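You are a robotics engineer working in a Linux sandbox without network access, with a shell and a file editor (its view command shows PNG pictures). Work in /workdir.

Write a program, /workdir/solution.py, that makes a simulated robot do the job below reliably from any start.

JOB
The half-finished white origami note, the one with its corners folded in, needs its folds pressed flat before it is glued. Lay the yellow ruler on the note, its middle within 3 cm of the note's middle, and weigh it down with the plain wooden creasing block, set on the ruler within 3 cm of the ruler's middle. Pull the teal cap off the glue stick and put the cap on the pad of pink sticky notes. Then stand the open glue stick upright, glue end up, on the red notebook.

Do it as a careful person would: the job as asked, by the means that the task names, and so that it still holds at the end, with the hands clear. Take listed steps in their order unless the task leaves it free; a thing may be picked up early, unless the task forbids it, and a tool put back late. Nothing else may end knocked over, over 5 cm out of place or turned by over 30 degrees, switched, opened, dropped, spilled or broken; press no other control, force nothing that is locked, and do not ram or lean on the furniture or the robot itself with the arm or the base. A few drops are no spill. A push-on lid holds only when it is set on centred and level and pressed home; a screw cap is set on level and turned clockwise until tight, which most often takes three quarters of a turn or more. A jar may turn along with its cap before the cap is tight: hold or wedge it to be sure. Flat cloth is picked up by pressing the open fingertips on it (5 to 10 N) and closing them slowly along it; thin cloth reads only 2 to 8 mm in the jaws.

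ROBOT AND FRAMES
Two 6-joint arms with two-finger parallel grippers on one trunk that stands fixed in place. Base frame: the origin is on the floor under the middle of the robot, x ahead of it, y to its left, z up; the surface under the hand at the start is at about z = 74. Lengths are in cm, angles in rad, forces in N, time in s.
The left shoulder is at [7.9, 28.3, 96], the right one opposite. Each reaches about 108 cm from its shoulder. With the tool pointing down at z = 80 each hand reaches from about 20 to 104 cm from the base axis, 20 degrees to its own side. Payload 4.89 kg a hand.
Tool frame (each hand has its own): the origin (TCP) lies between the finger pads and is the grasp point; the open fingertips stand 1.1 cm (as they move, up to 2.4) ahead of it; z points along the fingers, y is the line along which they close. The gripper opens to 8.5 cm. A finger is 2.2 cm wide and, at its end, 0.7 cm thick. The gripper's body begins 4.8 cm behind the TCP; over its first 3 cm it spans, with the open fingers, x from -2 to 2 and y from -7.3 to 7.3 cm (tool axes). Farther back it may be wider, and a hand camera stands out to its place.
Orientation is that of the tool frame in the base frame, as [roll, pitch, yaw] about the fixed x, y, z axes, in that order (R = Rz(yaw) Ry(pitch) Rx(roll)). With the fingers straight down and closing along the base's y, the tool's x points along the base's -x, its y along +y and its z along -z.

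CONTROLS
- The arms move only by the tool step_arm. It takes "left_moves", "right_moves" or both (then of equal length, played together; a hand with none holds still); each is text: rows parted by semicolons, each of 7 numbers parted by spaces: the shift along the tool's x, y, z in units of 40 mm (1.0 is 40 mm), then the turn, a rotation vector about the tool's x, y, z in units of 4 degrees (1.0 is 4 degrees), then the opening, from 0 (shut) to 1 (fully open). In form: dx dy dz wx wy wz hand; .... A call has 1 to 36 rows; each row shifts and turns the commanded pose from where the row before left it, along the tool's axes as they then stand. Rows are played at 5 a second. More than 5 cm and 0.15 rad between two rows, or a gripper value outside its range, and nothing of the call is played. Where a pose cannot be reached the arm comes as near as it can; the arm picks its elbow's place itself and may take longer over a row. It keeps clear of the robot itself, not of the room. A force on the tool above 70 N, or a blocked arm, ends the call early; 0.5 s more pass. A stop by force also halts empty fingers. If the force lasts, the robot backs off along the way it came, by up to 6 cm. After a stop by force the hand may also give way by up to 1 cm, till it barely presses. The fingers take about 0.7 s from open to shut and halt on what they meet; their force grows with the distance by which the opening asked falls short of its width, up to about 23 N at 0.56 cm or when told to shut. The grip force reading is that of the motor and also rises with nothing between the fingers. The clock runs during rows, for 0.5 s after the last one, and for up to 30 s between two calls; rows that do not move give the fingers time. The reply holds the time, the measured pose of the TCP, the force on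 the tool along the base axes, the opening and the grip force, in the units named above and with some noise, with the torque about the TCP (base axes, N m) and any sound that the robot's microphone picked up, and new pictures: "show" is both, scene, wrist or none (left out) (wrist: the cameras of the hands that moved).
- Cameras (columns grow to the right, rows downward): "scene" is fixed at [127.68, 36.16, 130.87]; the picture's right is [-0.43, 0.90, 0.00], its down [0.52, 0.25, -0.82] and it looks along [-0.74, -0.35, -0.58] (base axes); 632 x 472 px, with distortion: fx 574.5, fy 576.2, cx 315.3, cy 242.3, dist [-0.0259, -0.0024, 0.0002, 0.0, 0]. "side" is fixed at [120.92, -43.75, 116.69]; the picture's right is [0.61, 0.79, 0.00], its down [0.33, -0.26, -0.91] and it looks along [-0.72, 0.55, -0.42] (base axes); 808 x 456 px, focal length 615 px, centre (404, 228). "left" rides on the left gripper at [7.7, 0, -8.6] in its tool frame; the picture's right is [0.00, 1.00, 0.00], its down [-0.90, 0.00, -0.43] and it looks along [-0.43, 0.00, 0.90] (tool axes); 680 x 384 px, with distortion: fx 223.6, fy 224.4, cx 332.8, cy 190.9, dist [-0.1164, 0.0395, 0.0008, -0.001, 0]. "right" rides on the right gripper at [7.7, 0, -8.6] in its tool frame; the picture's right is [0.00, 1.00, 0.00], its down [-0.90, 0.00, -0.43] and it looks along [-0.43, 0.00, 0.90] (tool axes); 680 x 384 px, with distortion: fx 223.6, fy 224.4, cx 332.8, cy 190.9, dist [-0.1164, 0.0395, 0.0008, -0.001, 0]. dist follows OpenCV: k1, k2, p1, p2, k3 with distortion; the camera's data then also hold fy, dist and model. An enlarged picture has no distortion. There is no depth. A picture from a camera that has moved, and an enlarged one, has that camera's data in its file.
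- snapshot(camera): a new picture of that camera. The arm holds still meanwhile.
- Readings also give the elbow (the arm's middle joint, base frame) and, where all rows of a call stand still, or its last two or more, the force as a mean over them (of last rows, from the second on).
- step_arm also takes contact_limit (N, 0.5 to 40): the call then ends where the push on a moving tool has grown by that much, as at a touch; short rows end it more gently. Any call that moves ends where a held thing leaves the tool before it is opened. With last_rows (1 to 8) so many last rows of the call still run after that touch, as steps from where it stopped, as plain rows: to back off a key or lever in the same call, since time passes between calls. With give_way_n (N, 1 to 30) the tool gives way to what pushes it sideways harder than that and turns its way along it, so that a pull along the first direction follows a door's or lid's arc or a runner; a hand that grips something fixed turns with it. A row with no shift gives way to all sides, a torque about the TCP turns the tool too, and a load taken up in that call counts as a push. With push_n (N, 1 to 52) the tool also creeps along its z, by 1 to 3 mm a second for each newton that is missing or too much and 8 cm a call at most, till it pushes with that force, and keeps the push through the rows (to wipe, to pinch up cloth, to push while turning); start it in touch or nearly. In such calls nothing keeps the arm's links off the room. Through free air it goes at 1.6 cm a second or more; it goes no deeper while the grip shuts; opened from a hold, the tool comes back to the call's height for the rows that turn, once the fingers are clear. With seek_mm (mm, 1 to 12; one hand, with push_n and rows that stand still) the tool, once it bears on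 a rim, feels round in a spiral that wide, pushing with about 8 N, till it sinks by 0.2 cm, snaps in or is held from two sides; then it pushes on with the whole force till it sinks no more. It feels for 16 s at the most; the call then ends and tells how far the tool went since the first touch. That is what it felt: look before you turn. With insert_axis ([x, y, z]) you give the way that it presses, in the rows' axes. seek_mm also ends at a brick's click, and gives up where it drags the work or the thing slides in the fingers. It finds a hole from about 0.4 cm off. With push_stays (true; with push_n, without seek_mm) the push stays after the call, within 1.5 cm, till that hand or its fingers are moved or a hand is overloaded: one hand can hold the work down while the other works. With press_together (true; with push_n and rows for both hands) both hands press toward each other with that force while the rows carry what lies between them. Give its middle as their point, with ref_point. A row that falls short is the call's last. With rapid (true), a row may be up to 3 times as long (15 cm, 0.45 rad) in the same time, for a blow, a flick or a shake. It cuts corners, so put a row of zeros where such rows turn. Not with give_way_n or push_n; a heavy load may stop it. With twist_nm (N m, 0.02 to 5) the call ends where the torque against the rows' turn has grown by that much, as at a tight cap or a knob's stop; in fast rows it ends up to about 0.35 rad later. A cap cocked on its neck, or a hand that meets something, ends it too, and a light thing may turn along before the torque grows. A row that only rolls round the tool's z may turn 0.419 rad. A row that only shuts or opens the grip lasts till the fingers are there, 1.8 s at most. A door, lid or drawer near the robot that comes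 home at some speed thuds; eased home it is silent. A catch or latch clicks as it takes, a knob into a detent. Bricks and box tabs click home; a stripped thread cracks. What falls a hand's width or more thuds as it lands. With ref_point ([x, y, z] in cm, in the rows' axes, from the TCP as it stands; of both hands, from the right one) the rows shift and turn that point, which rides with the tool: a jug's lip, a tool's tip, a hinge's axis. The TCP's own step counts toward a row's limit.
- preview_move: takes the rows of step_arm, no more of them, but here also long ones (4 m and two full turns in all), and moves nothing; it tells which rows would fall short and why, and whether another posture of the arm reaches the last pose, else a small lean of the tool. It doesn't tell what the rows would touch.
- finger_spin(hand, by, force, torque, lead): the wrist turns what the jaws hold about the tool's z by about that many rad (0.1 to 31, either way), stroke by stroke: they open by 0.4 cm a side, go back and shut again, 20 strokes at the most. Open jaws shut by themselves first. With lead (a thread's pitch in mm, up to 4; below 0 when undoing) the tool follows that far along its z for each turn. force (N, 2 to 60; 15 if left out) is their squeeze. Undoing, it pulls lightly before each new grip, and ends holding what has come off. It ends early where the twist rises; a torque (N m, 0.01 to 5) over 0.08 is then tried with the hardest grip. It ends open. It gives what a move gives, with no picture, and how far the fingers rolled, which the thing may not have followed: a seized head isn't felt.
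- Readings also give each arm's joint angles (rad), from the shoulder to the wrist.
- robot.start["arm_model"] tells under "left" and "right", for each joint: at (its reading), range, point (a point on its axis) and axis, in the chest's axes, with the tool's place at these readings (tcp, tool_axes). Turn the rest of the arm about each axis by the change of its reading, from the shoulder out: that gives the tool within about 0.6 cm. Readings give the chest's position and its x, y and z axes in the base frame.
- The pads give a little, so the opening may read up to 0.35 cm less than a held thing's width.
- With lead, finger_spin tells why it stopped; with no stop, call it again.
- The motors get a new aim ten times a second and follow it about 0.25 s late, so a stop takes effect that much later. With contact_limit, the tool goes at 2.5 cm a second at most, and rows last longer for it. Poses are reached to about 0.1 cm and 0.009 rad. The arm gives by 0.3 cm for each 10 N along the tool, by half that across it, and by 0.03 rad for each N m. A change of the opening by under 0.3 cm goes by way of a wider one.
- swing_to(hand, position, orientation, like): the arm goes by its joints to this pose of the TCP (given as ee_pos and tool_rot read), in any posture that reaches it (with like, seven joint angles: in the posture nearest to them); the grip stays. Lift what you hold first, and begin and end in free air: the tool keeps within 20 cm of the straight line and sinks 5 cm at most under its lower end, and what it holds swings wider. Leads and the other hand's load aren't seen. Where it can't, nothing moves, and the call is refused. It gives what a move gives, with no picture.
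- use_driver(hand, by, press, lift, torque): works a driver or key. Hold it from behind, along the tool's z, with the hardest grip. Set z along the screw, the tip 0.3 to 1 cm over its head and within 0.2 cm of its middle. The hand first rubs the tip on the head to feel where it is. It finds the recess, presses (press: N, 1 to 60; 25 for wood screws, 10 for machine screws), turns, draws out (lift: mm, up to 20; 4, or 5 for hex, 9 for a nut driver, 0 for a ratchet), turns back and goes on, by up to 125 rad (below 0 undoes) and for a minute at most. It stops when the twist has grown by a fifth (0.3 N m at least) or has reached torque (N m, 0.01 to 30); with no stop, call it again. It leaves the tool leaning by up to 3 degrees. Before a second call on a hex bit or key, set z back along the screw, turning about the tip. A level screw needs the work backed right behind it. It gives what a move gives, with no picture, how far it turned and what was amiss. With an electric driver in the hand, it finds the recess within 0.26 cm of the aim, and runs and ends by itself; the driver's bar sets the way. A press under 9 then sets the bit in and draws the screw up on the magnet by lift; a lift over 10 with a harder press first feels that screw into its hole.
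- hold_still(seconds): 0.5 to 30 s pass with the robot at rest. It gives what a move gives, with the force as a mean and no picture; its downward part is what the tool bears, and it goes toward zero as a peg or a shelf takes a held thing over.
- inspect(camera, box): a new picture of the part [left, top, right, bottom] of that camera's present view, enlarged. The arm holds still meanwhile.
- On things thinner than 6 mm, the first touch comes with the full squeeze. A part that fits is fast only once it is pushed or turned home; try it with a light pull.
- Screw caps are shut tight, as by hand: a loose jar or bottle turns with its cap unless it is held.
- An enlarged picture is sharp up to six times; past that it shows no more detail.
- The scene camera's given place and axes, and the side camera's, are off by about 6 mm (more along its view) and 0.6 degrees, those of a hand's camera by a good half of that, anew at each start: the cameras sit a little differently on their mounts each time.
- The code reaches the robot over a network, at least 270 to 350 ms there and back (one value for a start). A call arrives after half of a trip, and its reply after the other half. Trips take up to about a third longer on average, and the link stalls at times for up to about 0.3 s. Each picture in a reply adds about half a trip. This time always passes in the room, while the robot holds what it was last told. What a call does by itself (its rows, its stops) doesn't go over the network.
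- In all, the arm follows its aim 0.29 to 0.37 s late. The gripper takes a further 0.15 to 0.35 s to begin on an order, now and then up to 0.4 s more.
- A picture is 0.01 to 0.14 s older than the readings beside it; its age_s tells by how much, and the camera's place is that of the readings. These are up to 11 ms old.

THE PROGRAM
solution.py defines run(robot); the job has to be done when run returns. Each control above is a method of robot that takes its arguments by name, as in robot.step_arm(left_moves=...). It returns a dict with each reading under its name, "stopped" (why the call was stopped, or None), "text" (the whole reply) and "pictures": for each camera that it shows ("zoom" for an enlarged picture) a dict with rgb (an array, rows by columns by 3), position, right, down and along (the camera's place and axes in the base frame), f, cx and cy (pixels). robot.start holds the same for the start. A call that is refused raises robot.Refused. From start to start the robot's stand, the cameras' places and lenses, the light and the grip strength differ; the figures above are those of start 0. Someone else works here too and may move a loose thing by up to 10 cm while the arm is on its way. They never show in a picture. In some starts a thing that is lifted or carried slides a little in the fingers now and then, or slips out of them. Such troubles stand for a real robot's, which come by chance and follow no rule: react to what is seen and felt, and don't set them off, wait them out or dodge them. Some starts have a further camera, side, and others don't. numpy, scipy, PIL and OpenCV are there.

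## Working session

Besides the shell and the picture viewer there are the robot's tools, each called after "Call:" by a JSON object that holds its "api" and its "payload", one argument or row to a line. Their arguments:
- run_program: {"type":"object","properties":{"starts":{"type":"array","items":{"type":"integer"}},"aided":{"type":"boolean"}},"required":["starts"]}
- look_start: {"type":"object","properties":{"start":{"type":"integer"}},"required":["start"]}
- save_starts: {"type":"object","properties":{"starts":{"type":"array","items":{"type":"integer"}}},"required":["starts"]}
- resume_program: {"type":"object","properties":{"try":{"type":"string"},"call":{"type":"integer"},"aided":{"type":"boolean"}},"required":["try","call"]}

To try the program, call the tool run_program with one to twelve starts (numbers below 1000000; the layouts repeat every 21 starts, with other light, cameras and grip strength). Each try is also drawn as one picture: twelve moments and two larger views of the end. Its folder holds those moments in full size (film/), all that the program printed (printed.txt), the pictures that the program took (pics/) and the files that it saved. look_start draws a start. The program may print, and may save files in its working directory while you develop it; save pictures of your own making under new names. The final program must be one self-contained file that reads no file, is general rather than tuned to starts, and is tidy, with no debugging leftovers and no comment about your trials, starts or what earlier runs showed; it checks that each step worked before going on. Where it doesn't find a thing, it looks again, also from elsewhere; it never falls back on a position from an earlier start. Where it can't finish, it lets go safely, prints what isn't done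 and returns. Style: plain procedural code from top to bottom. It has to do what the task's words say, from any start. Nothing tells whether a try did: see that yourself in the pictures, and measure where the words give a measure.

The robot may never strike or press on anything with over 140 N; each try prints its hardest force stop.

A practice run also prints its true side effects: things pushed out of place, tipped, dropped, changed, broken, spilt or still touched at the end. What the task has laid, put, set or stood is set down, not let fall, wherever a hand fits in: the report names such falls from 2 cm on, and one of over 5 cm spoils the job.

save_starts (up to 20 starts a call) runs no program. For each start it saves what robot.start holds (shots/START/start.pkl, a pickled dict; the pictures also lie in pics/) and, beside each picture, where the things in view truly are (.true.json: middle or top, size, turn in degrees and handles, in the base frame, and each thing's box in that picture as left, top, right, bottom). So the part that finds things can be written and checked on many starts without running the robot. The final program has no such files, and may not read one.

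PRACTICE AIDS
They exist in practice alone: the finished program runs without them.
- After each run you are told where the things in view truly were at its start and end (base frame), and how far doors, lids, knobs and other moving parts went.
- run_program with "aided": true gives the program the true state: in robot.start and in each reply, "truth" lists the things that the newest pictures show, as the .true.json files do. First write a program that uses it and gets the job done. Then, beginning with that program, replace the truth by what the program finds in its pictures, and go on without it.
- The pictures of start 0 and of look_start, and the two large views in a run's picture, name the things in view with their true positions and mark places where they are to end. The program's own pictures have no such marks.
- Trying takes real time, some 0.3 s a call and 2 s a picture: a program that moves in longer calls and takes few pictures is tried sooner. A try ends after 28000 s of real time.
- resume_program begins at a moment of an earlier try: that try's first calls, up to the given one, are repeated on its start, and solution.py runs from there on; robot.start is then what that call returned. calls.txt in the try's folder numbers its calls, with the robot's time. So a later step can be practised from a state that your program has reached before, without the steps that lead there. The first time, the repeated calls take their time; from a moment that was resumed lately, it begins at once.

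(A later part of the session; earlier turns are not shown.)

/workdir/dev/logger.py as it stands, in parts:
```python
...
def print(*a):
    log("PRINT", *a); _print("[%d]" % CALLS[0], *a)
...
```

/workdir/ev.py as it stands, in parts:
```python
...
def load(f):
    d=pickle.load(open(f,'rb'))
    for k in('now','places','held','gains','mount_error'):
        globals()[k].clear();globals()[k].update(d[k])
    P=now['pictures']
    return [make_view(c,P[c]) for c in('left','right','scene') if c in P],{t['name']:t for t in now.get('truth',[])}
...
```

Call:
{"api": "run_program", "payload": {
  "starts": [20,21,22,23,24,25,26,27,28,29,30,31],
  "aided": true
}}

```text
start 20: the program ran to its end; ended at 493 s after 127 calls; force stops 0; side effects: none; picture: runs/014_start20/film.png
truly, at the start (base frame, cm): ruler middle [65.5, 23.9, 74.1], turned -90.0 degrees; folded note middle [82.1, -17.0, 74.4]; creasing block middle [80.0, 7.0, 75.2], turned -90.0 degrees; glue stick middle [93.0, 5.0, 78.5], turned -90.0 degrees; notebook middle [87.0, 23.0, 74.6], turned -90.0 degrees
truly, at the end (base frame, cm): ruler middle [81.3, -16.8, 74.2], turned -59.0 degrees; folded note middle [82.1, -17.1, 74.1]; creasing block middle [80.9, -17.0, 75.6], turned -59.0 degrees; glue stick middle [86.6, 22.8, 79.8], turned -121.0 degrees; notebook middle [87.0, 23.0, 74.6], turned -90.0 degrees; glue stick cap middle [99.8, -8.1, 76.5], turned 169.0 degrees; sticky notes middle [100.0, -8.0, 74.5], turned -90.0 degrees; pencil middle [107.9, -31.1, 82.7], turned -89.0 degrees; colored pencil middle [107.9, -31.9, 82.6], turned -90.0 degrees; colored pencil middle [107.9, -32.7, 82.7], turned -91.0 degrees; pencil pot middle [106.0, -31.9, 78.8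], turned -90.0 degrees; hole punch lever middle [109.8, 35.0, 79.5], turned to -0.0 degrees (shut 0.0, open 27.0)
truly, parts that move: hole punch lever turns from 0 (shut) to 27 (open) degrees: -0 at the start, -0 to -0 on the way, -0 at the end; crayon case lid turns from 0 (shut) to 115 (open) degrees: -0 at the start, -0 to -0 on the way, -0 at the end; embosser lever turns from 0 (shut) to 18 (open) degrees: -0 at the start, -0 to -0 on the way, -0 at the end; pencil sharpener crank turns from 0 (shut) to 360 (open) degrees: 0 at the start, 0 to 0 on the way, 0 at the end
[127] All done.

start 21: the program ran to its end; ended at 395 s after 101 calls; force stops 0; side effects: none; picture: runs/014_start21/film.png
truly, at the start (base frame, cm): ruler middle [60.5, 18.9, 74.1], turned -90.0 degrees; folded note middle [77.1, -22.0, 74.4]; creasing block middle [75.0, 2.0, 75.2], turned -90.0 degrees; glue stick middle [88.0, 0.0, 78.5], turned -90.0 degrees; notebook middle [82.0, 18.0, 74.6], turned -90.0 degrees; origami square middle [65.5, 57.0, 74.0]; glue stick cap middle [88.0, 0.0, 82.2], turned -90.0 degrees; origami square middle [83.0, 58.5, 74.0]
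truly, at the end (base frame, cm): ruler middle [76.6, -22.0, 74.2], turned -60.0 degrees; folded note middle [77.1, -22.1, 74.1]; creasing block middle [76.0, -22.2, 75.6], turned -60.0 degrees; glue stick middle [81.8, 18.1, 79.8], turned -88.0 degrees; notebook middle [82.0, 18.0, 74.6], turned -90.0 degrees; glue stick cap middle [94.6, -13.2, 76.5], turned -160.0 degrees; sticky notes middle [95.0, -13.0, 74.5], turned -90.0 degrees; hole punch lever middle [104.8, 30.0, 79.5], turned to -0.0 degrees (shut 0.0, open 27.0); pencil middle [102.9, -36.1, 82.7], turned -89.0 degrees; colored pencil middle [102.9, -36.9, 82.6], turned -90.0 degrees; colored pencil middle [102.9, -37.7, 82.7], turned -91.0 degrees; pencil pot middle [101.0, -36.9, 78.8], turned -90.0 degrees; hole punch middle [103.7, 29.9, 76.2], turned -84.0 degrees; embosser lever middle [104.4, 44.4, 78.8], turned to -0.0 degrees (shut 0.0, open 18.0); origami square middle [65.5, 57.0, 74.0]; origami square middle [83.0, 58.5, 74.0]
truly, parts that move: hole punch lever turns from 0 (shut) to 27 (open) degrees: -0 at the start, -0 to -0 on the way, -0 at the end; embosser lever turns from 0 (shut) to 18 (open) degrees: -0 at the start, -0 to -0 on the way, -0 at the end; crayon case lid turns from 0 (shut) to 115 (open) degrees: -0 at the start, -0 to -0 on the way, -0 at the end; pencil sharpener crank turns from 0 (shut) to 360 (open) degrees: 0 at the start, 0 to 0 on the way, 0 at the end
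[101] All done.

start 22: the program ran to its end; ended at 547 s after 138 calls; force stops 0; side effects: none; picture: runs/014_start22/film.png
truly, at the start (base frame, cm): ruler middle [65.5, 18.9, 74.1], turned -90.0 degrees; folded note middle [82.1, -22.0, 74.4]; creasing block middle [80.0, 2.0, 75.2], turned -90.0 degrees; glue stick middle [93.0, 0.0, 78.5], turned -90.0 degrees; notebook middle [87.0, 18.0, 74.6], turned -90.0 degrees; origami square middle [70.5, 57.0, 74.0]; glue stick cap middle [93.0, 0.0, 82.2], turned -90.0 degrees; origami square middle [88.0, 58.5, 74.0]; sticky notes middle [100.0, -13.0, 74.5], turned -90.0 degrees
truly, at the end (base frame, cm): ruler middle [81.5, -21.8, 74.2], turned -59.0 degrees; folded note middle [82.1, -22.0, 74.1]; creasing block middle [80.6, -21.1, 75.6], turned -59.0 degrees; glue stick middle [86.7, 17.8, 79.8], turned -120.0 degrees; notebook middle [87.0, 18.0, 74.6], turned -90.0 degrees; glue stick cap middle [99.9, -13.0, 76.5], turned 169.0 degrees; sticky notes middle [100.0, -13.0, 74.5], turned -90.0 degrees; pencil middle [107.9, -36.1, 82.7], turned -89.0 degrees; origami square middle [70.5, 57.0, 74.0]; hole punch lever middle [109.8, 30.0, 79.5], turned to -0.0 degrees (shut 0.0, open 27.0); colored pencil middle [107.9, -37.7, 82.7], turned -91.0 degrees; pencil pot middle [106.0, -36.9, 78.8], turned -90.0 degrees; hole punch middle [108.7, 29.9, 76.2], turned -84.0 degrees
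truly, parts that move: hole punch lever turns from 0 (shut) to 27 (open) degrees: -0 at the start, -0 to -0 on the way, -0 at the end; embosser lever turns from 0 (shut) to 18 (open) degrees: -0 at the start, -0 to -0 on the way, -0 at the end; crayon case lid turns from 0 (shut) to 115 (open) degrees: -0 at the start, -0 to -0 on the way, -0 at the end; pencil sharpener crank turns from 0 (shut) to 360 (open) degrees: 0 at the start, 0 to 0 on the way, 0 at the end
[16] Trouble: the ruler has been moved
[138] All done.

start 23: the program ran to its end; ended at 496 s after 119 calls; force stops 0; side effects: none; picture: runs/014_start23/film.png
truly, at the start (base frame, cm): ruler middle [65.5, 23.9, 74.1], turned -90.0 degrees; folded note middle [82.1, -17.0, 74.4]; creasing block middle [80.0, 7.0, 75.2], turned -90.0 degrees; glue stick middle [93.0, 5.0, 78.5], turned -90.0 degrees; notebook middle [87.0, 23.0, 74.6], turned -90.0 degrees; origami square middle [70.5, 62.0, 74.0]
truly, at the end (base frame, cm): ruler middle [81.5, -16.9, 74.2], turned -60.0 degrees; folded note middle [82.1, -17.0, 74.1]; creasing block middle [81.3, -17.3, 75.6], turned -60.0 degrees; glue stick middle [86.9, 22.9, 79.8], turned -119.0 degrees; notebook middle [87.0, 23.0, 74.6], turned -90.0 degrees; glue stick cap middle [100.3, -8.2, 76.5], turned 171.0 degrees; sticky notes middle [100.0, -8.0, 74.5], turned -90.0 degrees; pencil middle [107.9, -31.0, 82.7], turned -89.0 degrees; colored pencil middle [107.9, -31.9, 82.6], turned -90.0 degrees; colored pencil middle [107.9, -32.7, 82.7], turned -91.0 degrees; pencil pot middle [106.1, -31.9, 78.8], turned -90.0 degrees; hole punch lever middle [109.8, 35.0, 79.5], turned to -0.0 degrees (shut 0.0, open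 27.0)
truly, parts that move: hole punch lever turns from 0 (shut) to 27 (open) degrees: -0 at the start, -0 to -0 on the way, -0 at the end; crayon case lid turns from 0 (shut) to 115 (open) degrees: -0 at the start, -0 to -0 on the way, -0 at the end; embosser lever turns from 0 (shut) to 18 (open) degrees: -0 at the start, -0 to -0 on the way, -0 at the end; pencil sharpener crank turns from 0 (shut) to 360 (open) degrees: 0 at the start, 0 to 0 on the way, 0 at the end
[119] All done.

start 24: the program ran to its end; ended at 388 s after 99 calls; force stops 0; side effects: none; picture: runs/014_start24/film.png
truly, at the start (base frame, cm): ruler middle [60.5, 18.9, 74.1], turned -90.0 degrees; folded note middle [77.1, -22.0, 74.4]; creasing block middle [75.0, 2.0, 75.2], turned -90.0 degrees; glue stick middle [88.0, 0.0, 78.5], turned -90.0 degrees; notebook middle [82.0, 18.0, 74.6], turned -90.0 degrees; glue stick cap middle [88.0, 0.0, 82.2], turned -90.0 degrees
truly, at the end (base frame, cm): ruler middle [76.5, -21.7, 74.2], turned -60.0 degrees; folded note middle [77.0, -22.0, 74.1]; creasing block middle [76.2, -22.1, 75.6], turned -61.0 degrees; glue stick middle [82.1, 16.9, 79.8], turned -90.0 degrees; notebook middle [82.0, 18.0, 74.6], turned -90.0 degrees; glue stick cap middle [95.1, -12.9, 76.5], turned -161.0 degrees; sticky notes middle [95.0, -13.0, 74.5], turned -90.0 degrees; hole punch lever middle [104.8, 30.0, 79.5], turned to -0.0 degrees (shut 0.0, open 27.0); pencil middle [102.9, -36.0, 82.7], turned -89.0 degrees; colored pencil middle [102.9, -36.9, 82.6], turned -90.0 degrees; colored pencil middle [102.9, -37.7, 82.7], turned -91.0 degrees; pencil pot middle [101.1, -36.9, 78.8], turned -90.0 degrees; hole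 punch middle [103.7, 29.9, 76.2], turned -84.0 degrees; embosser lever middle [104.4, 44.4, 78.8], turned to -0.0 degrees (shut 0.0, open 18.0); origami square middle [65.5, 57.0, 74.0]; origami square middle [83.0, 58.5, 74.0]
truly, parts that move: hole punch lever turns from 0 (shut) to 27 (open) degrees: -0 at the start, -0 to -0 on the way, -0 at the end; embosser lever turns from 0 (shut) to 18 (open) degrees: -0 at the start, -0 to -0 on the way, -0 at the end; crayon case lid turns from 0 (shut) to 115 (open) degrees: -0 at the start, -0 to -0 on the way, -0 at the end; pencil sharpener crank turns from 0 (shut) to 360 (open) degrees: 0 at the start, 0 to 0 on the way, 0 at the end
[99] All done.

start 25: the program ran to its end; ended at 586 s after 153 calls; force stops 0; side effects: none; picture: runs/014_start25/film.png
truly, at the start (base frame, cm): ruler middle [65.5, 18.9, 74.1], turned -90.0 degrees; folded note middle [82.1, -22.0, 74.4]; creasing block middle [80.0, 2.0, 75.2], turned -90.0 degrees; glue stick middle [93.0, 0.0, 78.5], turned -90.0 degrees; notebook middle [87.0, 18.0, 74.6], turned -90.0 degrees; origami square middle [70.5, 57.0, 74.0]; glue stick cap middle [93.0, 0.0, 82.2], turned -90.0 degrees; sticky notes middle [100.0, -13.0, 74.5], turned -90.0 degrees
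truly, at the end (base frame, cm): ruler middle [81.8, -22.2, 74.2], turned -60.0 degrees; folded note middle [82.1, -22.0, 74.1]; creasing block middle [81.4, -22.3, 75.6], turned -59.0 degrees; glue stick middle [87.1, 17.3, 79.8], turned -120.0 degrees; notebook middle [87.0, 18.0, 74.6], turned -90.0 degrees; glue stick cap middle [100.5, -13.2, 76.5], turned 171.0 degrees; sticky notes middle [100.0, -13.0, 74.5], turned -90.0 degrees; pencil middle [107.9, -36.1, 82.7], turned -89.0 degrees; origami square middle [70.5, 57.0, 74.0]; colored pencil middle [107.9, -37.7, 82.7], turned -91.0 degrees; hole punch lever middle [109.8, 30.0, 79.5], turned to -0.0 degrees (shut 0.0, open 27.0); pencil pot middle [106.0, -36.9, 78.8], turned -90.0 degrees
truly, parts that move: hole punch lever turns from 0 (shut) to 27 (open) degrees: -0 at the start, -0 to -0 on the way, -0 at the end; crayon case lid turns from 0 (shut) to 115 (open) degrees: -0 at the start, -0 to -0 on the way, -0 at the end; embosser lever turns from 0 (shut) to 18 (open) degrees: -0 at the start, -0 to -0 on the way, -0 at the end; pencil sharpener crank turns from 0 (shut) to 360 (open) degrees: 0 at the start, 0 to 0 on the way, 0 at the end
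[38] Trouble: the block has been moved
[153] All done.

start 26: the program ran to its end; ended at 491 s after 117 calls; force stops 0; side effects: none; picture: runs/014_start26/film.png
truly, at the start (base frame, cm): ruler middle [65.5, 23.9, 74.1], turned -90.0 degrees; folded note middle [82.1, -17.0, 74.4]; creasing block middle [80.0, 7.0, 75.2], turned -90.0 degrees; glue stick middle [93.0, 5.0, 78.5], turned -90.0 degrees; notebook middle [87.0, 23.0, 74.6], turned -90.0 degrees; origami square middle [70.5, 62.0, 74.0]
truly, at the end (base frame, cm): ruler middle [81.3, -17.0, 74.2], turned -60.0 degrees; folded note middle [82.0, -17.0, 74.1]; creasing block middle [81.1, -17.5, 75.6], turned -60.0 degrees; glue stick middle [87.0, 22.2, 79.8], turned -120.0 degrees; notebook middle [87.0, 23.0, 74.6], turned -90.0 degrees; glue stick cap middle [99.6, -8.3, 76.5], turned 170.0 degrees; sticky notes middle [100.0, -8.0, 74.5], turned -90.0 degrees; pencil middle [107.9, -31.1, 82.7], turned -89.0 degrees; colored pencil middle [107.9, -32.7, 82.7], turned -91.0 degrees; pencil pot middle [106.0, -31.9, 78.8], turned -90.0 degrees; hole punch lever middle [109.8, 35.0, 79.5], turned to -0.0 degrees (shut 0.0, open 27.0)
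truly, parts that move: hole punch lever turns from 0 (shut) to 27 (open) degrees: -0 at the start, -0 to -0 on the way, -0 at the end; crayon case lid turns from 0 (shut) to 115 (open) degrees: -0 at the start, -0 to -0 on the way, -0 at the end; embosser lever turns from 0 (shut) to 18 (open) degrees: -0 at the start, -0 to -0 on the way, -0 at the end; pencil sharpener crank turns from 0 (shut) to 360 (open) degrees: 0 at the start, 0 to 0 on the way, 0 at the end
[117] All done.

start 27: the program ran to its end; ended at 396 s after 98 calls; force stops 0; side effects: none; picture: runs/014_start27/film.png
truly, at the start (base frame, cm): ruler middle [60.5, 18.9, 74.1], turned -90.0 degrees; folded note middle [77.1, -22.0, 74.4]; creasing block middle [75.0, 2.0, 75.2], turned -90.0 degrees; glue stick middle [88.0, 0.0, 78.5], turned -90.0 degrees; notebook middle [82.0, 18.0, 74.6], turned -90.0 degrees; origami square middle [65.5, 57.0, 74.0]
truly, at the end (base frame, cm): ruler middle [76.5, -22.0, 74.2], turned -59.0 degrees; folded note middle [77.1, -22.0, 74.1]; creasing block middle [76.4, -22.2, 75.6], turned -59.0 degrees; glue stick middle [81.8, 17.4, 79.8], turned -90.0 degrees; notebook middle [82.0, 18.0, 74.6], turned -90.0 degrees; glue stick cap middle [94.4, -13.3, 76.5], turned -160.0 degrees; sticky notes middle [95.0, -13.0, 74.5], turned -90.0 degrees; hole punch lever middle [104.8, 30.0, 79.5], turned to -0.0 degrees (shut 0.0, open 27.0); pencil middle [102.9, -36.1, 82.7], turned -89.0 degrees; colored pencil middle [102.9, -36.9, 82.6], turned -90.0 degrees; colored pencil middle [102.9, -37.7, 82.7], turned -91.0 degrees; pencil pot middle [101.0, -36.9, 78.8], turned -90.0 degrees; hole punch middle [103.7, 29.9,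 76.2], turned -84.0 degrees; embosser lever middle [104.4, 44.4, 78.8], turned to -0.0 degrees (shut 0.0, open 18.0); origami square middle [65.5, 57.0, 74.0]; origami square middle [83.0, 58.5, 74.0]
truly, parts that move: hole punch lever turns from 0 (shut) to 27 (open) degrees: -0 at the start, -0 to -0 on the way, -0 at the end; embosser lever turns from 0 (shut) to 18 (open) degrees: -0 at the start, -0 to -0 on the way, -0 at the end; crayon case lid turns from 0 (shut) to 115 (open) degrees: -0 at the start, -0 to -0 on the way, -0 at the end; pencil sharpener crank turns from 0 (shut) to 360 (open) degrees: 0 at the start, 0 to 0 on the way, 0 at the end
[98] All done.

start 28: the program ran to its end; ended at 579 s after 144 calls; force stops 0; side effects: none; picture: runs/014_start28/film.png
truly, at the start (base frame, cm): ruler middle [65.5, 18.9, 74.1], turned -90.0 degrees; folded note middle [82.1, -22.0, 74.4]; creasing block middle [80.0, 2.0, 75.2], turned -90.0 degrees; glue stick middle [93.0, 0.0, 78.5], turned -90.0 degrees; notebook middle [87.0, 18.0, 74.6], turned -90.0 degrees; origami square middle [70.5, 57.0, 74.0]; glue stick cap middle [93.0, 0.0, 82.2], turned -90.0 degrees
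truly, at the end (base frame, cm): ruler middle [82.2, -22.5, 74.2], turned -59.0 degrees; folded note middle [82.2, -22.0, 74.1]; creasing block middle [81.8, -22.9, 75.6], turned -60.0 degrees; glue stick middle [87.2, 18.1, 79.8], turned -105.0 degrees; notebook middle [87.0, 18.0, 74.6], turned -90.0 degrees; glue stick cap middle [99.9, -13.1, 76.5], turned -174.0 degrees; sticky notes middle [100.0, -13.0, 74.5], turned -90.0 degrees; pencil middle [107.9, -36.1, 82.7], turned -89.0 degrees; origami square middle [70.5, 57.0, 74.0]; colored pencil middle [107.9, -36.9, 82.6], turned -90.0 degrees; hole punch lever middle [109.8, 30.0, 79.5], turned to -0.0 degrees (shut 0.0, open 27.0); colored pencil middle [107.9, -37.7, 82.7], turned -91.0 degrees; pencil pot middle [106.0, -36.9, 78.8], turned -90.0 degrees; hole punch middle [108.7, 29.9, 76.2], turned -84.0 degrees; origami square middle [88.0, 58.5, 74.0]
truly, parts that move: hole punch lever turns from 0 (shut) to 27 (open) degrees: -0 at the start, -0 to -0 on the way, -0 at the end; crayon case lid turns from 0 (shut) to 115 (open) degrees: -0 at the start, -0 to -0 on the way, -0 at the end; embosser lever turns from 0 (shut) to 18 (open) degrees: -0 at the start, -0 to -0 on the way, -0 at the end; pencil sharpener crank turns from 0 (shut) to 360 (open) degrees: 0 at the start, 0 to 0 on the way, 0 at the end
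[144] All done.

start 29: the program ran to its end; ended at 558 s after 138 calls; force stops 0; side effects: none; picture: runs/014_start29/film.png
truly, at the start (base frame, cm): ruler middle [65.5, 23.9, 74.1], turned -90.0 degrees; folded note middle [82.1, -17.0, 74.4]; creasing block middle [80.0, 7.0, 75.2], turned -90.0 degrees; glue stick middle [93.0, 5.0, 78.5], turned -90.0 degrees; notebook middle [87.0, 23.0, 74.6], turned -90.0 degrees; origami square middle [70.5, 62.0, 74.0]; origami square middle [88.0, 63.5, 74.0]
truly, at the end (base frame, cm): ruler middle [81.7, -17.0, 74.2], turned -60.0 degrees; folded note middle [82.1, -17.0, 74.1]; creasing block middle [81.7, -17.2, 75.6], turned -60.0 degrees; glue stick middle [86.8, 22.4, 79.8], turned -110.0 degrees; notebook middle [87.0, 23.0, 74.6], turned -90.0 degrees; glue stick cap middle [100.7, -8.1, 76.5], turned 170.0 degrees; sticky notes middle [100.0, -8.0, 74.5], turned -90.0 degrees; pencil middle [107.9, -31.1, 82.7], turned -89.0 degrees; colored pencil middle [107.9, -31.9, 82.6], turned -90.0 degrees; colored pencil middle [107.9, -32.7, 82.7], turned -91.0 degrees; pencil pot middle [106.0, -31.9, 78.8], turned -90.0 degrees; hole punch lever middle [109.8, 35.0, 79.5], turned to -0.0 degrees (shut 0.0, open 27.0)
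truly, parts that move: hole punch lever turns from 0 (shut) to 27 (open) degrees: -0 at the start, -0 to -0 on the way, -0 at the end; crayon case lid turns from 0 (shut) to 115 (open) degrees: -0 at the start, -0 to -0 on the way, -0 at the end; embosser lever turns from 0 (shut) to 18 (open) degrees: -0 at the start, -0 to -0 on the way, -0 at the end; pencil sharpener crank turns from 0 (shut) to 360 (open) degrees: 0 at the start, 0 to 0 on the way, 0 at the end
[37] Trouble: the fingers missed the block
[138] All done.

start 30: the program ran to its end; ended at 760 s after 195 calls; force stops 0; side effects: none; picture: runs/014_start30/film.png
truly, at the start (base frame, cm): ruler middle [60.5, 18.9, 74.1], turned -90.0 degrees; folded note middle [77.1, -22.0, 74.4]; creasing block middle [75.0, 2.0, 75.2], turned -90.0 degrees; glue stick middle [88.0, 0.0, 78.5], turned -90.0 degrees; notebook middle [82.0, 18.0, 74.6], turned -90.0 degrees; glue stick cap middle [88.0, 0.0, 82.2], turned -90.0 degrees; sticky notes middle [95.0, -13.0, 74.5], turned -90.0 degrees
truly, at the end (base frame, cm): ruler middle [76.7, -22.0, 74.2], turned -60.0 degrees; folded note middle [77.1, -22.0, 74.1]; creasing block middle [76.4, -22.1, 75.6], turned -60.0 degrees; glue stick middle [82.2, 18.4, 79.8], turned -12.0 degrees; notebook middle [82.0, 18.0, 74.6], turned -90.0 degrees; glue stick cap middle [95.1, -13.3, 76.5], turned -81.0 degrees; sticky notes middle [95.0, -13.0, 74.5], turned -90.0 degrees; hole punch lever middle [104.8, 30.0, 79.5], turned to -0.0 degrees (shut 0.0, open 27.0); pencil middle [102.9, -36.1, 82.7], turned -89.0 degrees; colored pencil middle [102.9, -36.9, 82.6], turned -90.0 degrees; colored pencil middle [102.9, -37.7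, 82.7], turned -91.0 degrees; pencil pot middle [101.0, -36.9, 78.8], turned -90.0 degrees; hole punch middle [103.7, 29.9, 76.2], turned -84.0 degrees; embosser lever middle [104.4, 44.4, 78.8], turned to -0.0 degrees (shut 0.0, open 18.0); origami square middle [65.5, 57.0, 74.0]; origami square middle [83.0, 58.5, 74.0]
truly, parts that move: hole punch lever turns from 0 (shut) to 27 (open) degrees: -0 at the start, -0 to -0 on the way, -0 at the end; embosser lever turns from 0 (shut) to 18 (open) degrees: -0 at the start, -0 to -0 on the way, -0 at the end; crayon case lid turns from 0 (shut) to 115 (open) degrees: -0 at the start, -0 to -0 on the way, -0 at the end; pencil sharpener crank turns from 0 (shut) to 360 (open) degrees: 0 at the start, 0 to 0 on the way, 0 at the end
[37] Trouble: the block has been moved
[53] Trouble: the fingers met something beside the block
[66] Trouble: the fingers met something beside the block
[79] Trouble: the fingers met something beside the block
[92] Trouble: the fingers met something beside the block
[195] All done.

start 31: the program ran to its end; ended at 640 s after 166 calls; force stops 0; side effects: none; picture: runs/014_start31/film.png
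truly, at the start (base frame, cm): ruler middle [65.5, 18.9, 74.1], turned -90.0 degrees; folded note middle [82.1, -22.0, 74.4]; creasing block middle [80.0, 2.0, 75.2], turned -90.0 degrees; glue stick middle [93.0, 0.0, 78.5], turned -90.0 degrees; notebook middle [87.0, 18.0, 74.6], turned -90.0 degrees; glue stick cap middle [93.0, 0.0, 82.2], turned -90.0 degrees; origami square middle [70.5, 57.0, 74.0]
truly, at the end (base frame, cm): ruler middle [81.2, -21.5, 74.2], turned -60.0 degrees; folded note middle [82.1, -22.0, 74.1]; creasing block middle [80.4, -21.3, 75.6], turned -60.0 degrees; glue stick middle [86.5, 17.5, 79.8], turned -123.0 degrees; notebook middle [87.0, 18.0, 74.6], turned -90.0 degrees; glue stick cap middle [100.1, -13.0, 76.5], turned 166.0 degrees; sticky notes middle [100.0, -13.0, 74.5], turned -90.0 degrees; pencil middle [107.9, -36.1, 82.7], turned -89.0 degrees; origami square middle [70.5, 57.0, 74.0]; colored pencil middle [107.9, -36.9, 82.6], turned -90.0 degrees; hole punch lever middle [109.8, 30.0, 79.5], turned to -0.0 degrees (shut 0.0, open 27.0); colored pencil middle [107.9, -37.7, 82.7], turned -91.0 degrees; pencil pot middle [106.0, -36.9, 78.8], turned -90.0 degrees
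truly, parts that move: hole punch lever turns from 0 (shut) to 27 (open) degrees: -0 at the start, -0 to -0 on the way, -0 at the end; embosser lever turns from 0 (shut) to 18 (open) degrees: -0 at the start, -0 to -0 on the way, -0 at the end; crayon case lid turns from 0 (shut) to 115 (open) degrees: -0 at the start, -0 to -0 on the way, -0 at the end; pencil sharpener crank turns from 0 (shut) to 360 (open) degrees: 0 at the start, 0 to 0 on the way, 0 at the end
[20] Trouble: the ruler slipped from the fingers
[61] Trouble: the fingers missed the block
[166] All done.
```

```bash
cd /workdir && short(){ cut -c1-${2:-135} | sed 's/stopped in row/ST/; s/(right hand)//; s/(left hand)//; s/  */ /g' | cut -c1-120; }; for s in 29 31; do echo == $s; grep -B5 "missed the block" runs/014_start$s/log.txt | short; done; echo == 30; grep -B3 -E "beside the block" runs/014_start30/log.txt | short | grep -v PRINT; sed -n '/^  9[3-9] /,$p' runs/014_start30/log.txt | grep -E "DET [0-9]+ (block|capped)|CALL (take|carry)" | short | head -12; python3 - <<'EOF'
import pickle,glob
for s in (23,24):
    last=None
    for f in sorted(glob.glob('runs/014_start%d/look*.pkl'%s)):
        T={t['name']:t for t in pickle.load(open(f,'rb'))['now']['truth']}
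        c=T.get('pencil pot',{}).get('centre')
        if c and c!=last: print(s,f[-7:-4],c); last=c
EOF
```

```text
== 29
 34 t151.1 R1 [80.18 7.14 85.58 89.82 0.11] w6.00 F[0.4, -0.3, -0.2] 
 35 t155.7 R9 [80.17 7.24 76.74 89.82 0.11] w6.00 F[0.3, 0.2, -0.6] 5 
 36 t156.9 R1 [80.17 7.24 76.77 89.82 0.11] w6.00 F[0.8, 0.3, -0.6] both 
DET 36 block near [71.27 9.6 ] z74.0 yaw 90 scene s0.59 b0.31 TRUE [71.2 10.3 75.2] yaw -92.0 tilt 0 err 0.70 1.0s
 37 t161.4 R6 [80.17 7.24 76.76 89.82 0.11] w0.00 F[0.0, 0.2, -0.1] 
PRINT Trouble: the fingers missed the block
== 31
 58 t234.2 R10 [80.38 2. 76.58 89.99 -0.06] w6.04 F[-0.2, 0.1, -0.4] 5 
 59 t235.4 R1 [80.16 1.99 76.63 89.99 -0.06] w6.04 F[0.5, -0.6, 0.6] 5 
 60 t236.6 R1 [80.15 1.99 76.62 89.99 -0.06] w6.04 F[0.2, 0.2, 1.0] both 
DET 60 block near None TRUE [73.7 2.2 75.2] yaw -92.0 tilt 0 0.6s
 61 t241.4 R6 [80.15 1.99 76.62 89.99 -0.06] w0.00 F[0.3, 0.7, -0.5] 
PRINT Trouble: the fingers missed the block
== 30
DET 51 block near [83.07 -0.28] z74.0 yaw 90 right s0.78 b0.84 TRUE [83. -0.3 75.2] yaw -90.0 tilt 0 err 0.07 0.8s
 52 t218.4 R1 [83.1 -0.23 85.56 90.62 0.29] w6.04 F[-0.9, -0.4, 0.9] 
 53 t219.9 R9 [83.12 -0.16 85.01 90.5 0.17] w6.04 F[-0.8, 1.0, 1.4] 5 ST 2 : the force on the tool changed 
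--
DET 64 block near [83.16 -0.15] z74.0 yaw 91 right s0.73 b0.76 TRUE [83. -0.3 75.2] yaw -90.0 tilt 0 err 0.22 0.7s
 65 t269.0 R1 [ 83.28 -0.1 85.63 -89.59 0.11] w6.03 F[0.6, -1.0, -1.5] 
 66 t270.4 R9 [ 83.33 -0.09 85.55 -89.59 0.11] w6.03 F[-0.3, -0.2, 2.4] 5 ST 2 : the force on the tool ch
--
DET 77 block near [83.08 -0.3 ] z74.0 yaw 90 right s0.77 b0.81 TRUE [83. -0.3 75.2] yaw -90.0 tilt 0 err 0.08 0.7s
 78 t323.1 R4 [83.21 -4.31 85.36 90.46 20. ] w6.05 F[0.7, -0.4, 0.2] 
 79 t324.5 R10 [83.27 -4.2 85.36 90.43 20.23] w6.05 F[-0.7, -0.2, 1.5] 5 ST 2 : the force on the tool change
--
DET 90 block near [83.04 -0.68] z74.0 yaw 91 right s0.82 b0.88 TRUE [83. -0.3 75.2] yaw -90.0 tilt 0 err 0.39 0.8s
 91 t374.9 R1 [83.14 -0.69 85.63 90.62 -0. ] w6.02 F[0.2, -0.2, 0.0] 
 92 t379.5 R9 [83.08 -0.71 77.47 90.62 0. ] w6.02 F[-0.5, 0.0, 1.1] 5 ST 9 : the force on the tool changed 
DET 97 block near [82.83 -0.4 ] z74.0 yaw 90 right s0.75 b1.33 TRUE [83. -0.3 75.2] yaw -90.0 tilt 0 err 0.20 1.1s
DET 97 capped stick near [87.75 -3.31] z74.0 yaw 268 LYING right s0.66 b1.09 TRUE [87.9 -2.9 75.3] yaw 179.0 tilt 90 err
CALL take right block
DET 102 block near [83.07 -0.24] z74.0 yaw 90 right s0.81 b0.91 TRUE [83. -0.3 75.2] yaw -90.0 tilt 0 err 0.09 0.7s
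DET 104 block near [83.12 -0.16] z74.0 yaw 90 right s0.74 b0.85 TRUE [83. -0.3 75.2] yaw -90.0 tilt 0 err 0.19 0.8s
DET 107 block near [83.17 -0.19] z74.0 yaw 89 right s0.60 b0.64 TRUE [83. -0.3 75.2] yaw -90.0 tilt 0 err 0.20 0.7s
CALL carry right (np.float64(1.543207384478807), array([ 76.59, -22.03, 77.26, -59.76, 0. ]))
DET 119 block near [ 76.49 -21.83] z74.5 yaw 120 right s0.90 b1.64 TRUE [ 76.4 -22.1 75.6] yaw -60.0 tilt 0 err 0.29 0.6
DET 119 capped stick near [88. -3.51] z74.0 yaw 264 LYING right s0.70 b1.15 TRUE [88.2 -3.1 75.2] yaw -6.0 tilt 90 err 0
CALL take right capped stick
DET 124 capped stick near [88.21 -3.19] z74.0 yaw 264 LYING right s0.79 b0.90 TRUE [88.2 -3.1 75.2] yaw -6.0 tilt 90 err
DET 126 capped stick near [88.23 -3.25] z74.0 yaw 264 LYING right s0.81 b0.92 TRUE [88.2 -3.1 75.2] yaw -6.0 tilt 90 err
23 003 [106.1, -31.9, 78.8]
24 003 [101.1, -36.9, 78.8]
```

```bash
cd /workdir && cat build.sh && wc -l src/* && cat src/a_head.py src/b_geom.py
```

```text
#!/bin/sh
# usage: build.sh [extra files appended]
cat src/a_head.py src/b_geom.py src/c_see.py src/d_plan.py src/e_move.py src/f_job.py "$@" > solution.py
python3 -m py_compile solution.py && wc -l solution.py
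   86 src/a_head.py
  159 src/b_geom.py
  289 src/c_see.py
  128 src/d_plan.py
  228 src/e_move.py
  178 src/f_job.py
 1068 total
"""Weigh the folded note down with ruler and block, uncap the glue stick, put cap and stick away.

Lengths are in cm and angles in degrees, in the robot's base frame. A thing's place is a dict with
xy, yaw, z (height of its underside) and, for round things, lying; for the ruler, slope.
A hand's pose is an array of x, y, z, yaw and tilt (see tool_axes).
"""
import itertools

import cv2
import numpy as np
from scipy.optimize import minimize
from scipy.spatial import ConvexHull
from scipy.spatial.transform import Rotation

DESK_Z = 74.0
DESK_MIDDLE = np.array([75.0, 0.0])
TRAVEL_Z = 95.0
FULL_OPENING = 8.5
FAR_LOOK, CLOSE_LOOK = 15, 9  # how far short of a grip the hand stops to look
UP = np.array([0.0, 0.0, 1.0])
HANDS = ("left", "right")


def rectangle(length, width):
    return np.array([[-1, -1], [1, -1], [1, 1], [-1, 1]]) * [length / 2, width / 2]


NOTE_OUTLINE = np.array([[-14, -6.6], [14, -6.6], [14, -1], [3.3, 9.6], [-3.3, 9.6], [-14, -1]])
FLAP_HEIGHT = 2.1

# Flat things: outline about the middle, height, colour, and the turn after which they look the same.
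FLAT = {
    "note": dict(outline=NOTE_OUTLINE, height=0.2, colour="white", period=360),
    "notebook": dict(outline=rectangle(21.0, 15.5), height=1.3, colour="red", period=180),
    "pad": dict(outline=rectangle(7.6, 7.6), height=1.0, colour="pink", period=90),
    "ruler": dict(outline=rectangle(31.2, 3.4), height=0.35, colour="yellow", period=180),
    "block": dict(outline=rectangle(8.3, 3.1), height=2.3, colour="wood", period=180),
}

# Round things: sections (from, to, radius, colour) along the axis, starting at the foot.
RADIUS = 1.25
ROUND = {
    "capped stick": [(0, 1.0, 1.2, "teal"), (1.0, 6.6, RADIUS, "pale"), (6.6, 9.7, RADIUS, "teal")],
    "open stick": [(0, 1.0, 1.2, "teal"), (1.0, 6.6, RADIUS, "pale"), (6.6, 9.0, 1.0, "pale")],
    "cap": [(0, 3.1, RADIUS, "teal")],
}

# Colours: ranges of hue (-90 to 270), saturation and value. A second range is the colour in glare.
ANY = (-999, 999)
COLOURS = {
    "yellow": [((41, 70), (0.36, 2), (0.12, 2)), ((47, 70), (0.17, 2), (0.85, 2))],
    "wood": [((28, 42), (0.2, 0.66), (0.12, 2)), ((30, 46), (0.13, 0.4), (0.85, 2))],
    "white": [(ANY, (-1, 0.14), (0.5, 2))],
    "pink": [((-80, -2), (0.04, 0.42), (0.3, 2)), (ANY, (-1, 0.13), (0.97, 2))],
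    "red": [((-18, 9.5), (0.16, 2), (0.06, 2))],
    "teal": [((160, 205), (0.16, 2), (0.03, 2))],
    "pale": [(ANY, (-1, 0.48), (0.1, 2))],
}
FLOOR_TINT = np.array([1.015, 1.005, 0.98], np.float32)

STICKS = ("capped stick", "open stick")
CAP_GRIP_HEIGHT = 8.6

# Poses of the hands: out of the other one's way, and for looking over the desk.
PARKED = {"left": (60, 52, 102, 0, 0), "right": (60, -45, 102, 0, 0)}
VIEWPOINTS = [
    {"left": (74, 26, 102, 0, 0), "right": (80, -12, 102, 0, 0)},
    {"left": (62, 36, 100, -25, 5), "right": (64, -14, 100, 25, 5)},
    {"left": (86, 18, 98, -15, 10), "right": (86, -24, 98, 15, 10)},
]
EASY_YAW = {"left": -35, "right": 20}

now = {}  # the robot's latest readings
opening = {}  # the opening last asked of each gripper
places = {}  # where each thing was last seen, in the order of their laying down
held = {}  # what each hand holds, and how
taken_up = set()  # things that were taken up and have not been set down since
let_go_at = {}  # where each thing last left the fingers
aims = {}  # the pose at which each hand is about to take hold
failed_grips = []  # poses at which taking hold didn't work
gains = {}  # white balance of each camera
mount_error = {}  # how far each hand camera sits from its stated place, in tool axes


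class Trouble(Exception):
    """A step didn't go as planned."""


# ---------------------------------------------------------------- geometry

def heading(yaw):
    return np.array([np.cos(np.radians(yaw)), np.sin(np.radians(yaw)), 0.0])


def bearing(vector):
    return np.degrees(np.arctan2(vector[1], vector[0]))


def wrap(angle, period=360):
    return (angle + period / 2) % period - period / 2


def turned(points, yaw):
    return np.asarray(points) @ np.array([heading(yaw)[:2], heading(yaw + 90)[:2]])


def at(xy, z):
    return np.array([xy[0], xy[1], z], float)


def distance(a, b):
    return float(np.linalg.norm(np.asarray(a)[:2] - np.asarray(b)[:2]))


def corners(xs, ys, zs):
    return np.array(list(itertools.product(xs, ys, zs)), float)


def tool_axes(yaw, tilt=0.0):
    """Fingers pointing down, leant toward `yaw` by `tilt`, closing across `yaw`."""
    z = np.sin(np.radians(tilt)) * heading(yaw) - np.cos(np.radians(tilt)) * UP
    y = heading(yaw + 90)
    return np.column_stack([np.cross(y, z), y, z])


def other_hand(hand):
    return "right" if hand == "left" else "left"


def hand_pose(hand):
    return np.array(now[hand + "_ee_pos"], float), Rotation.from_euler("xyz", now[hand + "_tool_rot"]).as_matrix()


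def stance(hand):
    """The hand's present pose."""
    tcp, axes = hand_pose(hand)
    yaw = wrap(bearing(axes[:, 1]) - 90)
    return np.append(tcp, [yaw, np.degrees(np.arctan2(axes[:, 2] @ heading(yaw), -axes[2, 2]))])


def pose_for(point, yaw, tilt, offset):
    """The pose that brings `offset` (in tool axes) to `point`."""
    return np.append(point - tool_axes(yaw, tilt) @ offset, [wrap(yaw), tilt])


def in_base(pose, points):
    return pose[:3] + points @ tool_axes(*pose[3:]).T


def shifted(pose, shift):
    return pose + np.append(shift, [0, 0])


def backed(pose, length):
    return shifted(pose, -length * tool_axes(*pose[3:])[:, 2])


def at_height(pose, z):
    return shifted(pose, (z - pose[2]) * UP)


def tip_reach(width):
    """How far the fingertips stand ahead of the TCP at this opening."""
    return float(np.interp(width, [0, 3.4, 5.0, 5.7, 7.0, 8.5], [2.38, 2.31, 2.1, 1.98, 1.65, 1.1]))


def gripper_parts(width):
    """Convex pieces of the fingers and the palm, in tool axes."""
    half, tip = width / 2, tip_reach(width)
    pad = corners((-1.1, 1.1), (half, half + 1.3), (tip, tip - 3.8))
    links = np.vstack([corners((-1.7, 1.7), (half - 0.2, half + 3.3), (tip - 4.0, tip - 5.0)),
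                       corners((-1.9, 1.9), (0.7, 7.0), (-7.6,))])
    palm = corners((-1.3, 1.3), (-3, 3), (-5.4, -8))
    return [pad, pad * [1, -1, 1], links, links * [1, -1, 1], palm]


def wrist_parts():
    """Convex pieces of the hand's camera, its plug and the gripper's body, in tool axes."""
    return [corners((6.6, 9.8), (-1.4, 1.4), (-8.1, -11.3)), corners((-5.3, -3.1), (-1.3, 1.3), (-8.3, -12.1)),
            corners((-3.7, 3.7), (-3.7, 3.7), (-9.8, -20))]


def footprint(name, place):
    return (turned(FLAT[name]["outline"], place["yaw"]) + place["xy"]).astype(np.float32)


def body_parts(name, place):
    """Convex pieces (corner points, colour) of a thing at a place."""
    if name in FLAT:
        thing = FLAT[name]
        bottom = np.column_stack([footprint(name, place), place["z"] + place.get("slope", 0) * thing["outline"][:, 0]])
        return [(np.vstack([bottom, bottom + thing["height"] * UP]), thing["colour"])]
    foot, axis = foot_and_axis(name, place)
    across = heading(place["yaw"] + 90)
    angles = np.linspace(0, 2 * np.pi, 16, endpoint=False)[:, None]
    ring = np.cos(angles) * across + np.sin(angles) * np.cross(axis, across)
    return [(np.vstack([foot + start * axis + radius * ring, foot + end * axis + radius * ring]), colour)
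            for start, end, radius, colour in ROUND[name]]


def foot_and_axis(name, place):
    if not place["lying"]:
        return at(place["xy"], place["z"]), UP
    axis = heading(place["yaw"])
    return at(place["xy"], place["z"] + RADIUS) - axis * ROUND[name][-1][1] / 2, axis


def depth_inside(name, xy):
    """Distance of a point from the edge of a flat thing: positive inside, negative outside."""
    return cv2.pointPolygonTest(footprint(name, places[name]), (float(xy[0]), float(xy[1])), True)


def laid_before(name):
    return list(itertools.takewhile(lambda other: other != name, places))


def support_z(name, xy):
    """Height of the surface that this thing would rest on here."""
    return max([places[other]["z"] + FLAT[other]["height"] for other in laid_before(name)
                if other in FLAT and depth_inside(other, xy) > 0], default=DESK_Z)


def settled(name, place):
    """The place at the height of what is under it. The ruler may lie aslant on something."""
    if name != "ruler":
        return dict(place, z=support_z(name, place["xy"]))
    marks = np.linspace(*np.sort(FLAT[name]["outline"][:2, 0]), 21)
    heights = np.array([max(support_z(name, place["xy"] + turned([mark, side], place["yaw"])) for side in (-1, 1))
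                        for mark in marks])
    z, slope = min(((max(heights - slope * marks), slope) for slope in np.linspace(-0.16, 0.16, 33)),
                   key=lambda line: line[0] + 0.1 * abs(line[1]))
    return dict(place, z=z, slope=slope)


def arm_chain(hand, joints):
    """TCP, tool axes, joint points and joint axes at these joint angles."""
    model = now["arm_model"][hand]
    turn, shift = np.array(now["chest axes"], float).T, np.array(now["chest position"], float)
    points, axes = [], []
    for point, axis, rest, angle in zip(np.array(model["point"]), np.array(model["axis"]), model["at"], joints):
        points.append(turn @ point + shift)
        axes.append(turn @ axis)
        joint = cv2.Rodrigues(axis * (angle - rest))[0]
        turn, shift = turn @ joint, shift + turn @ (point - joint @ point)
    return turn @ model["tcp"] + shift, turn @ np.array(model["tool_axes"]).T, np.array(points), np.array(axes)
```

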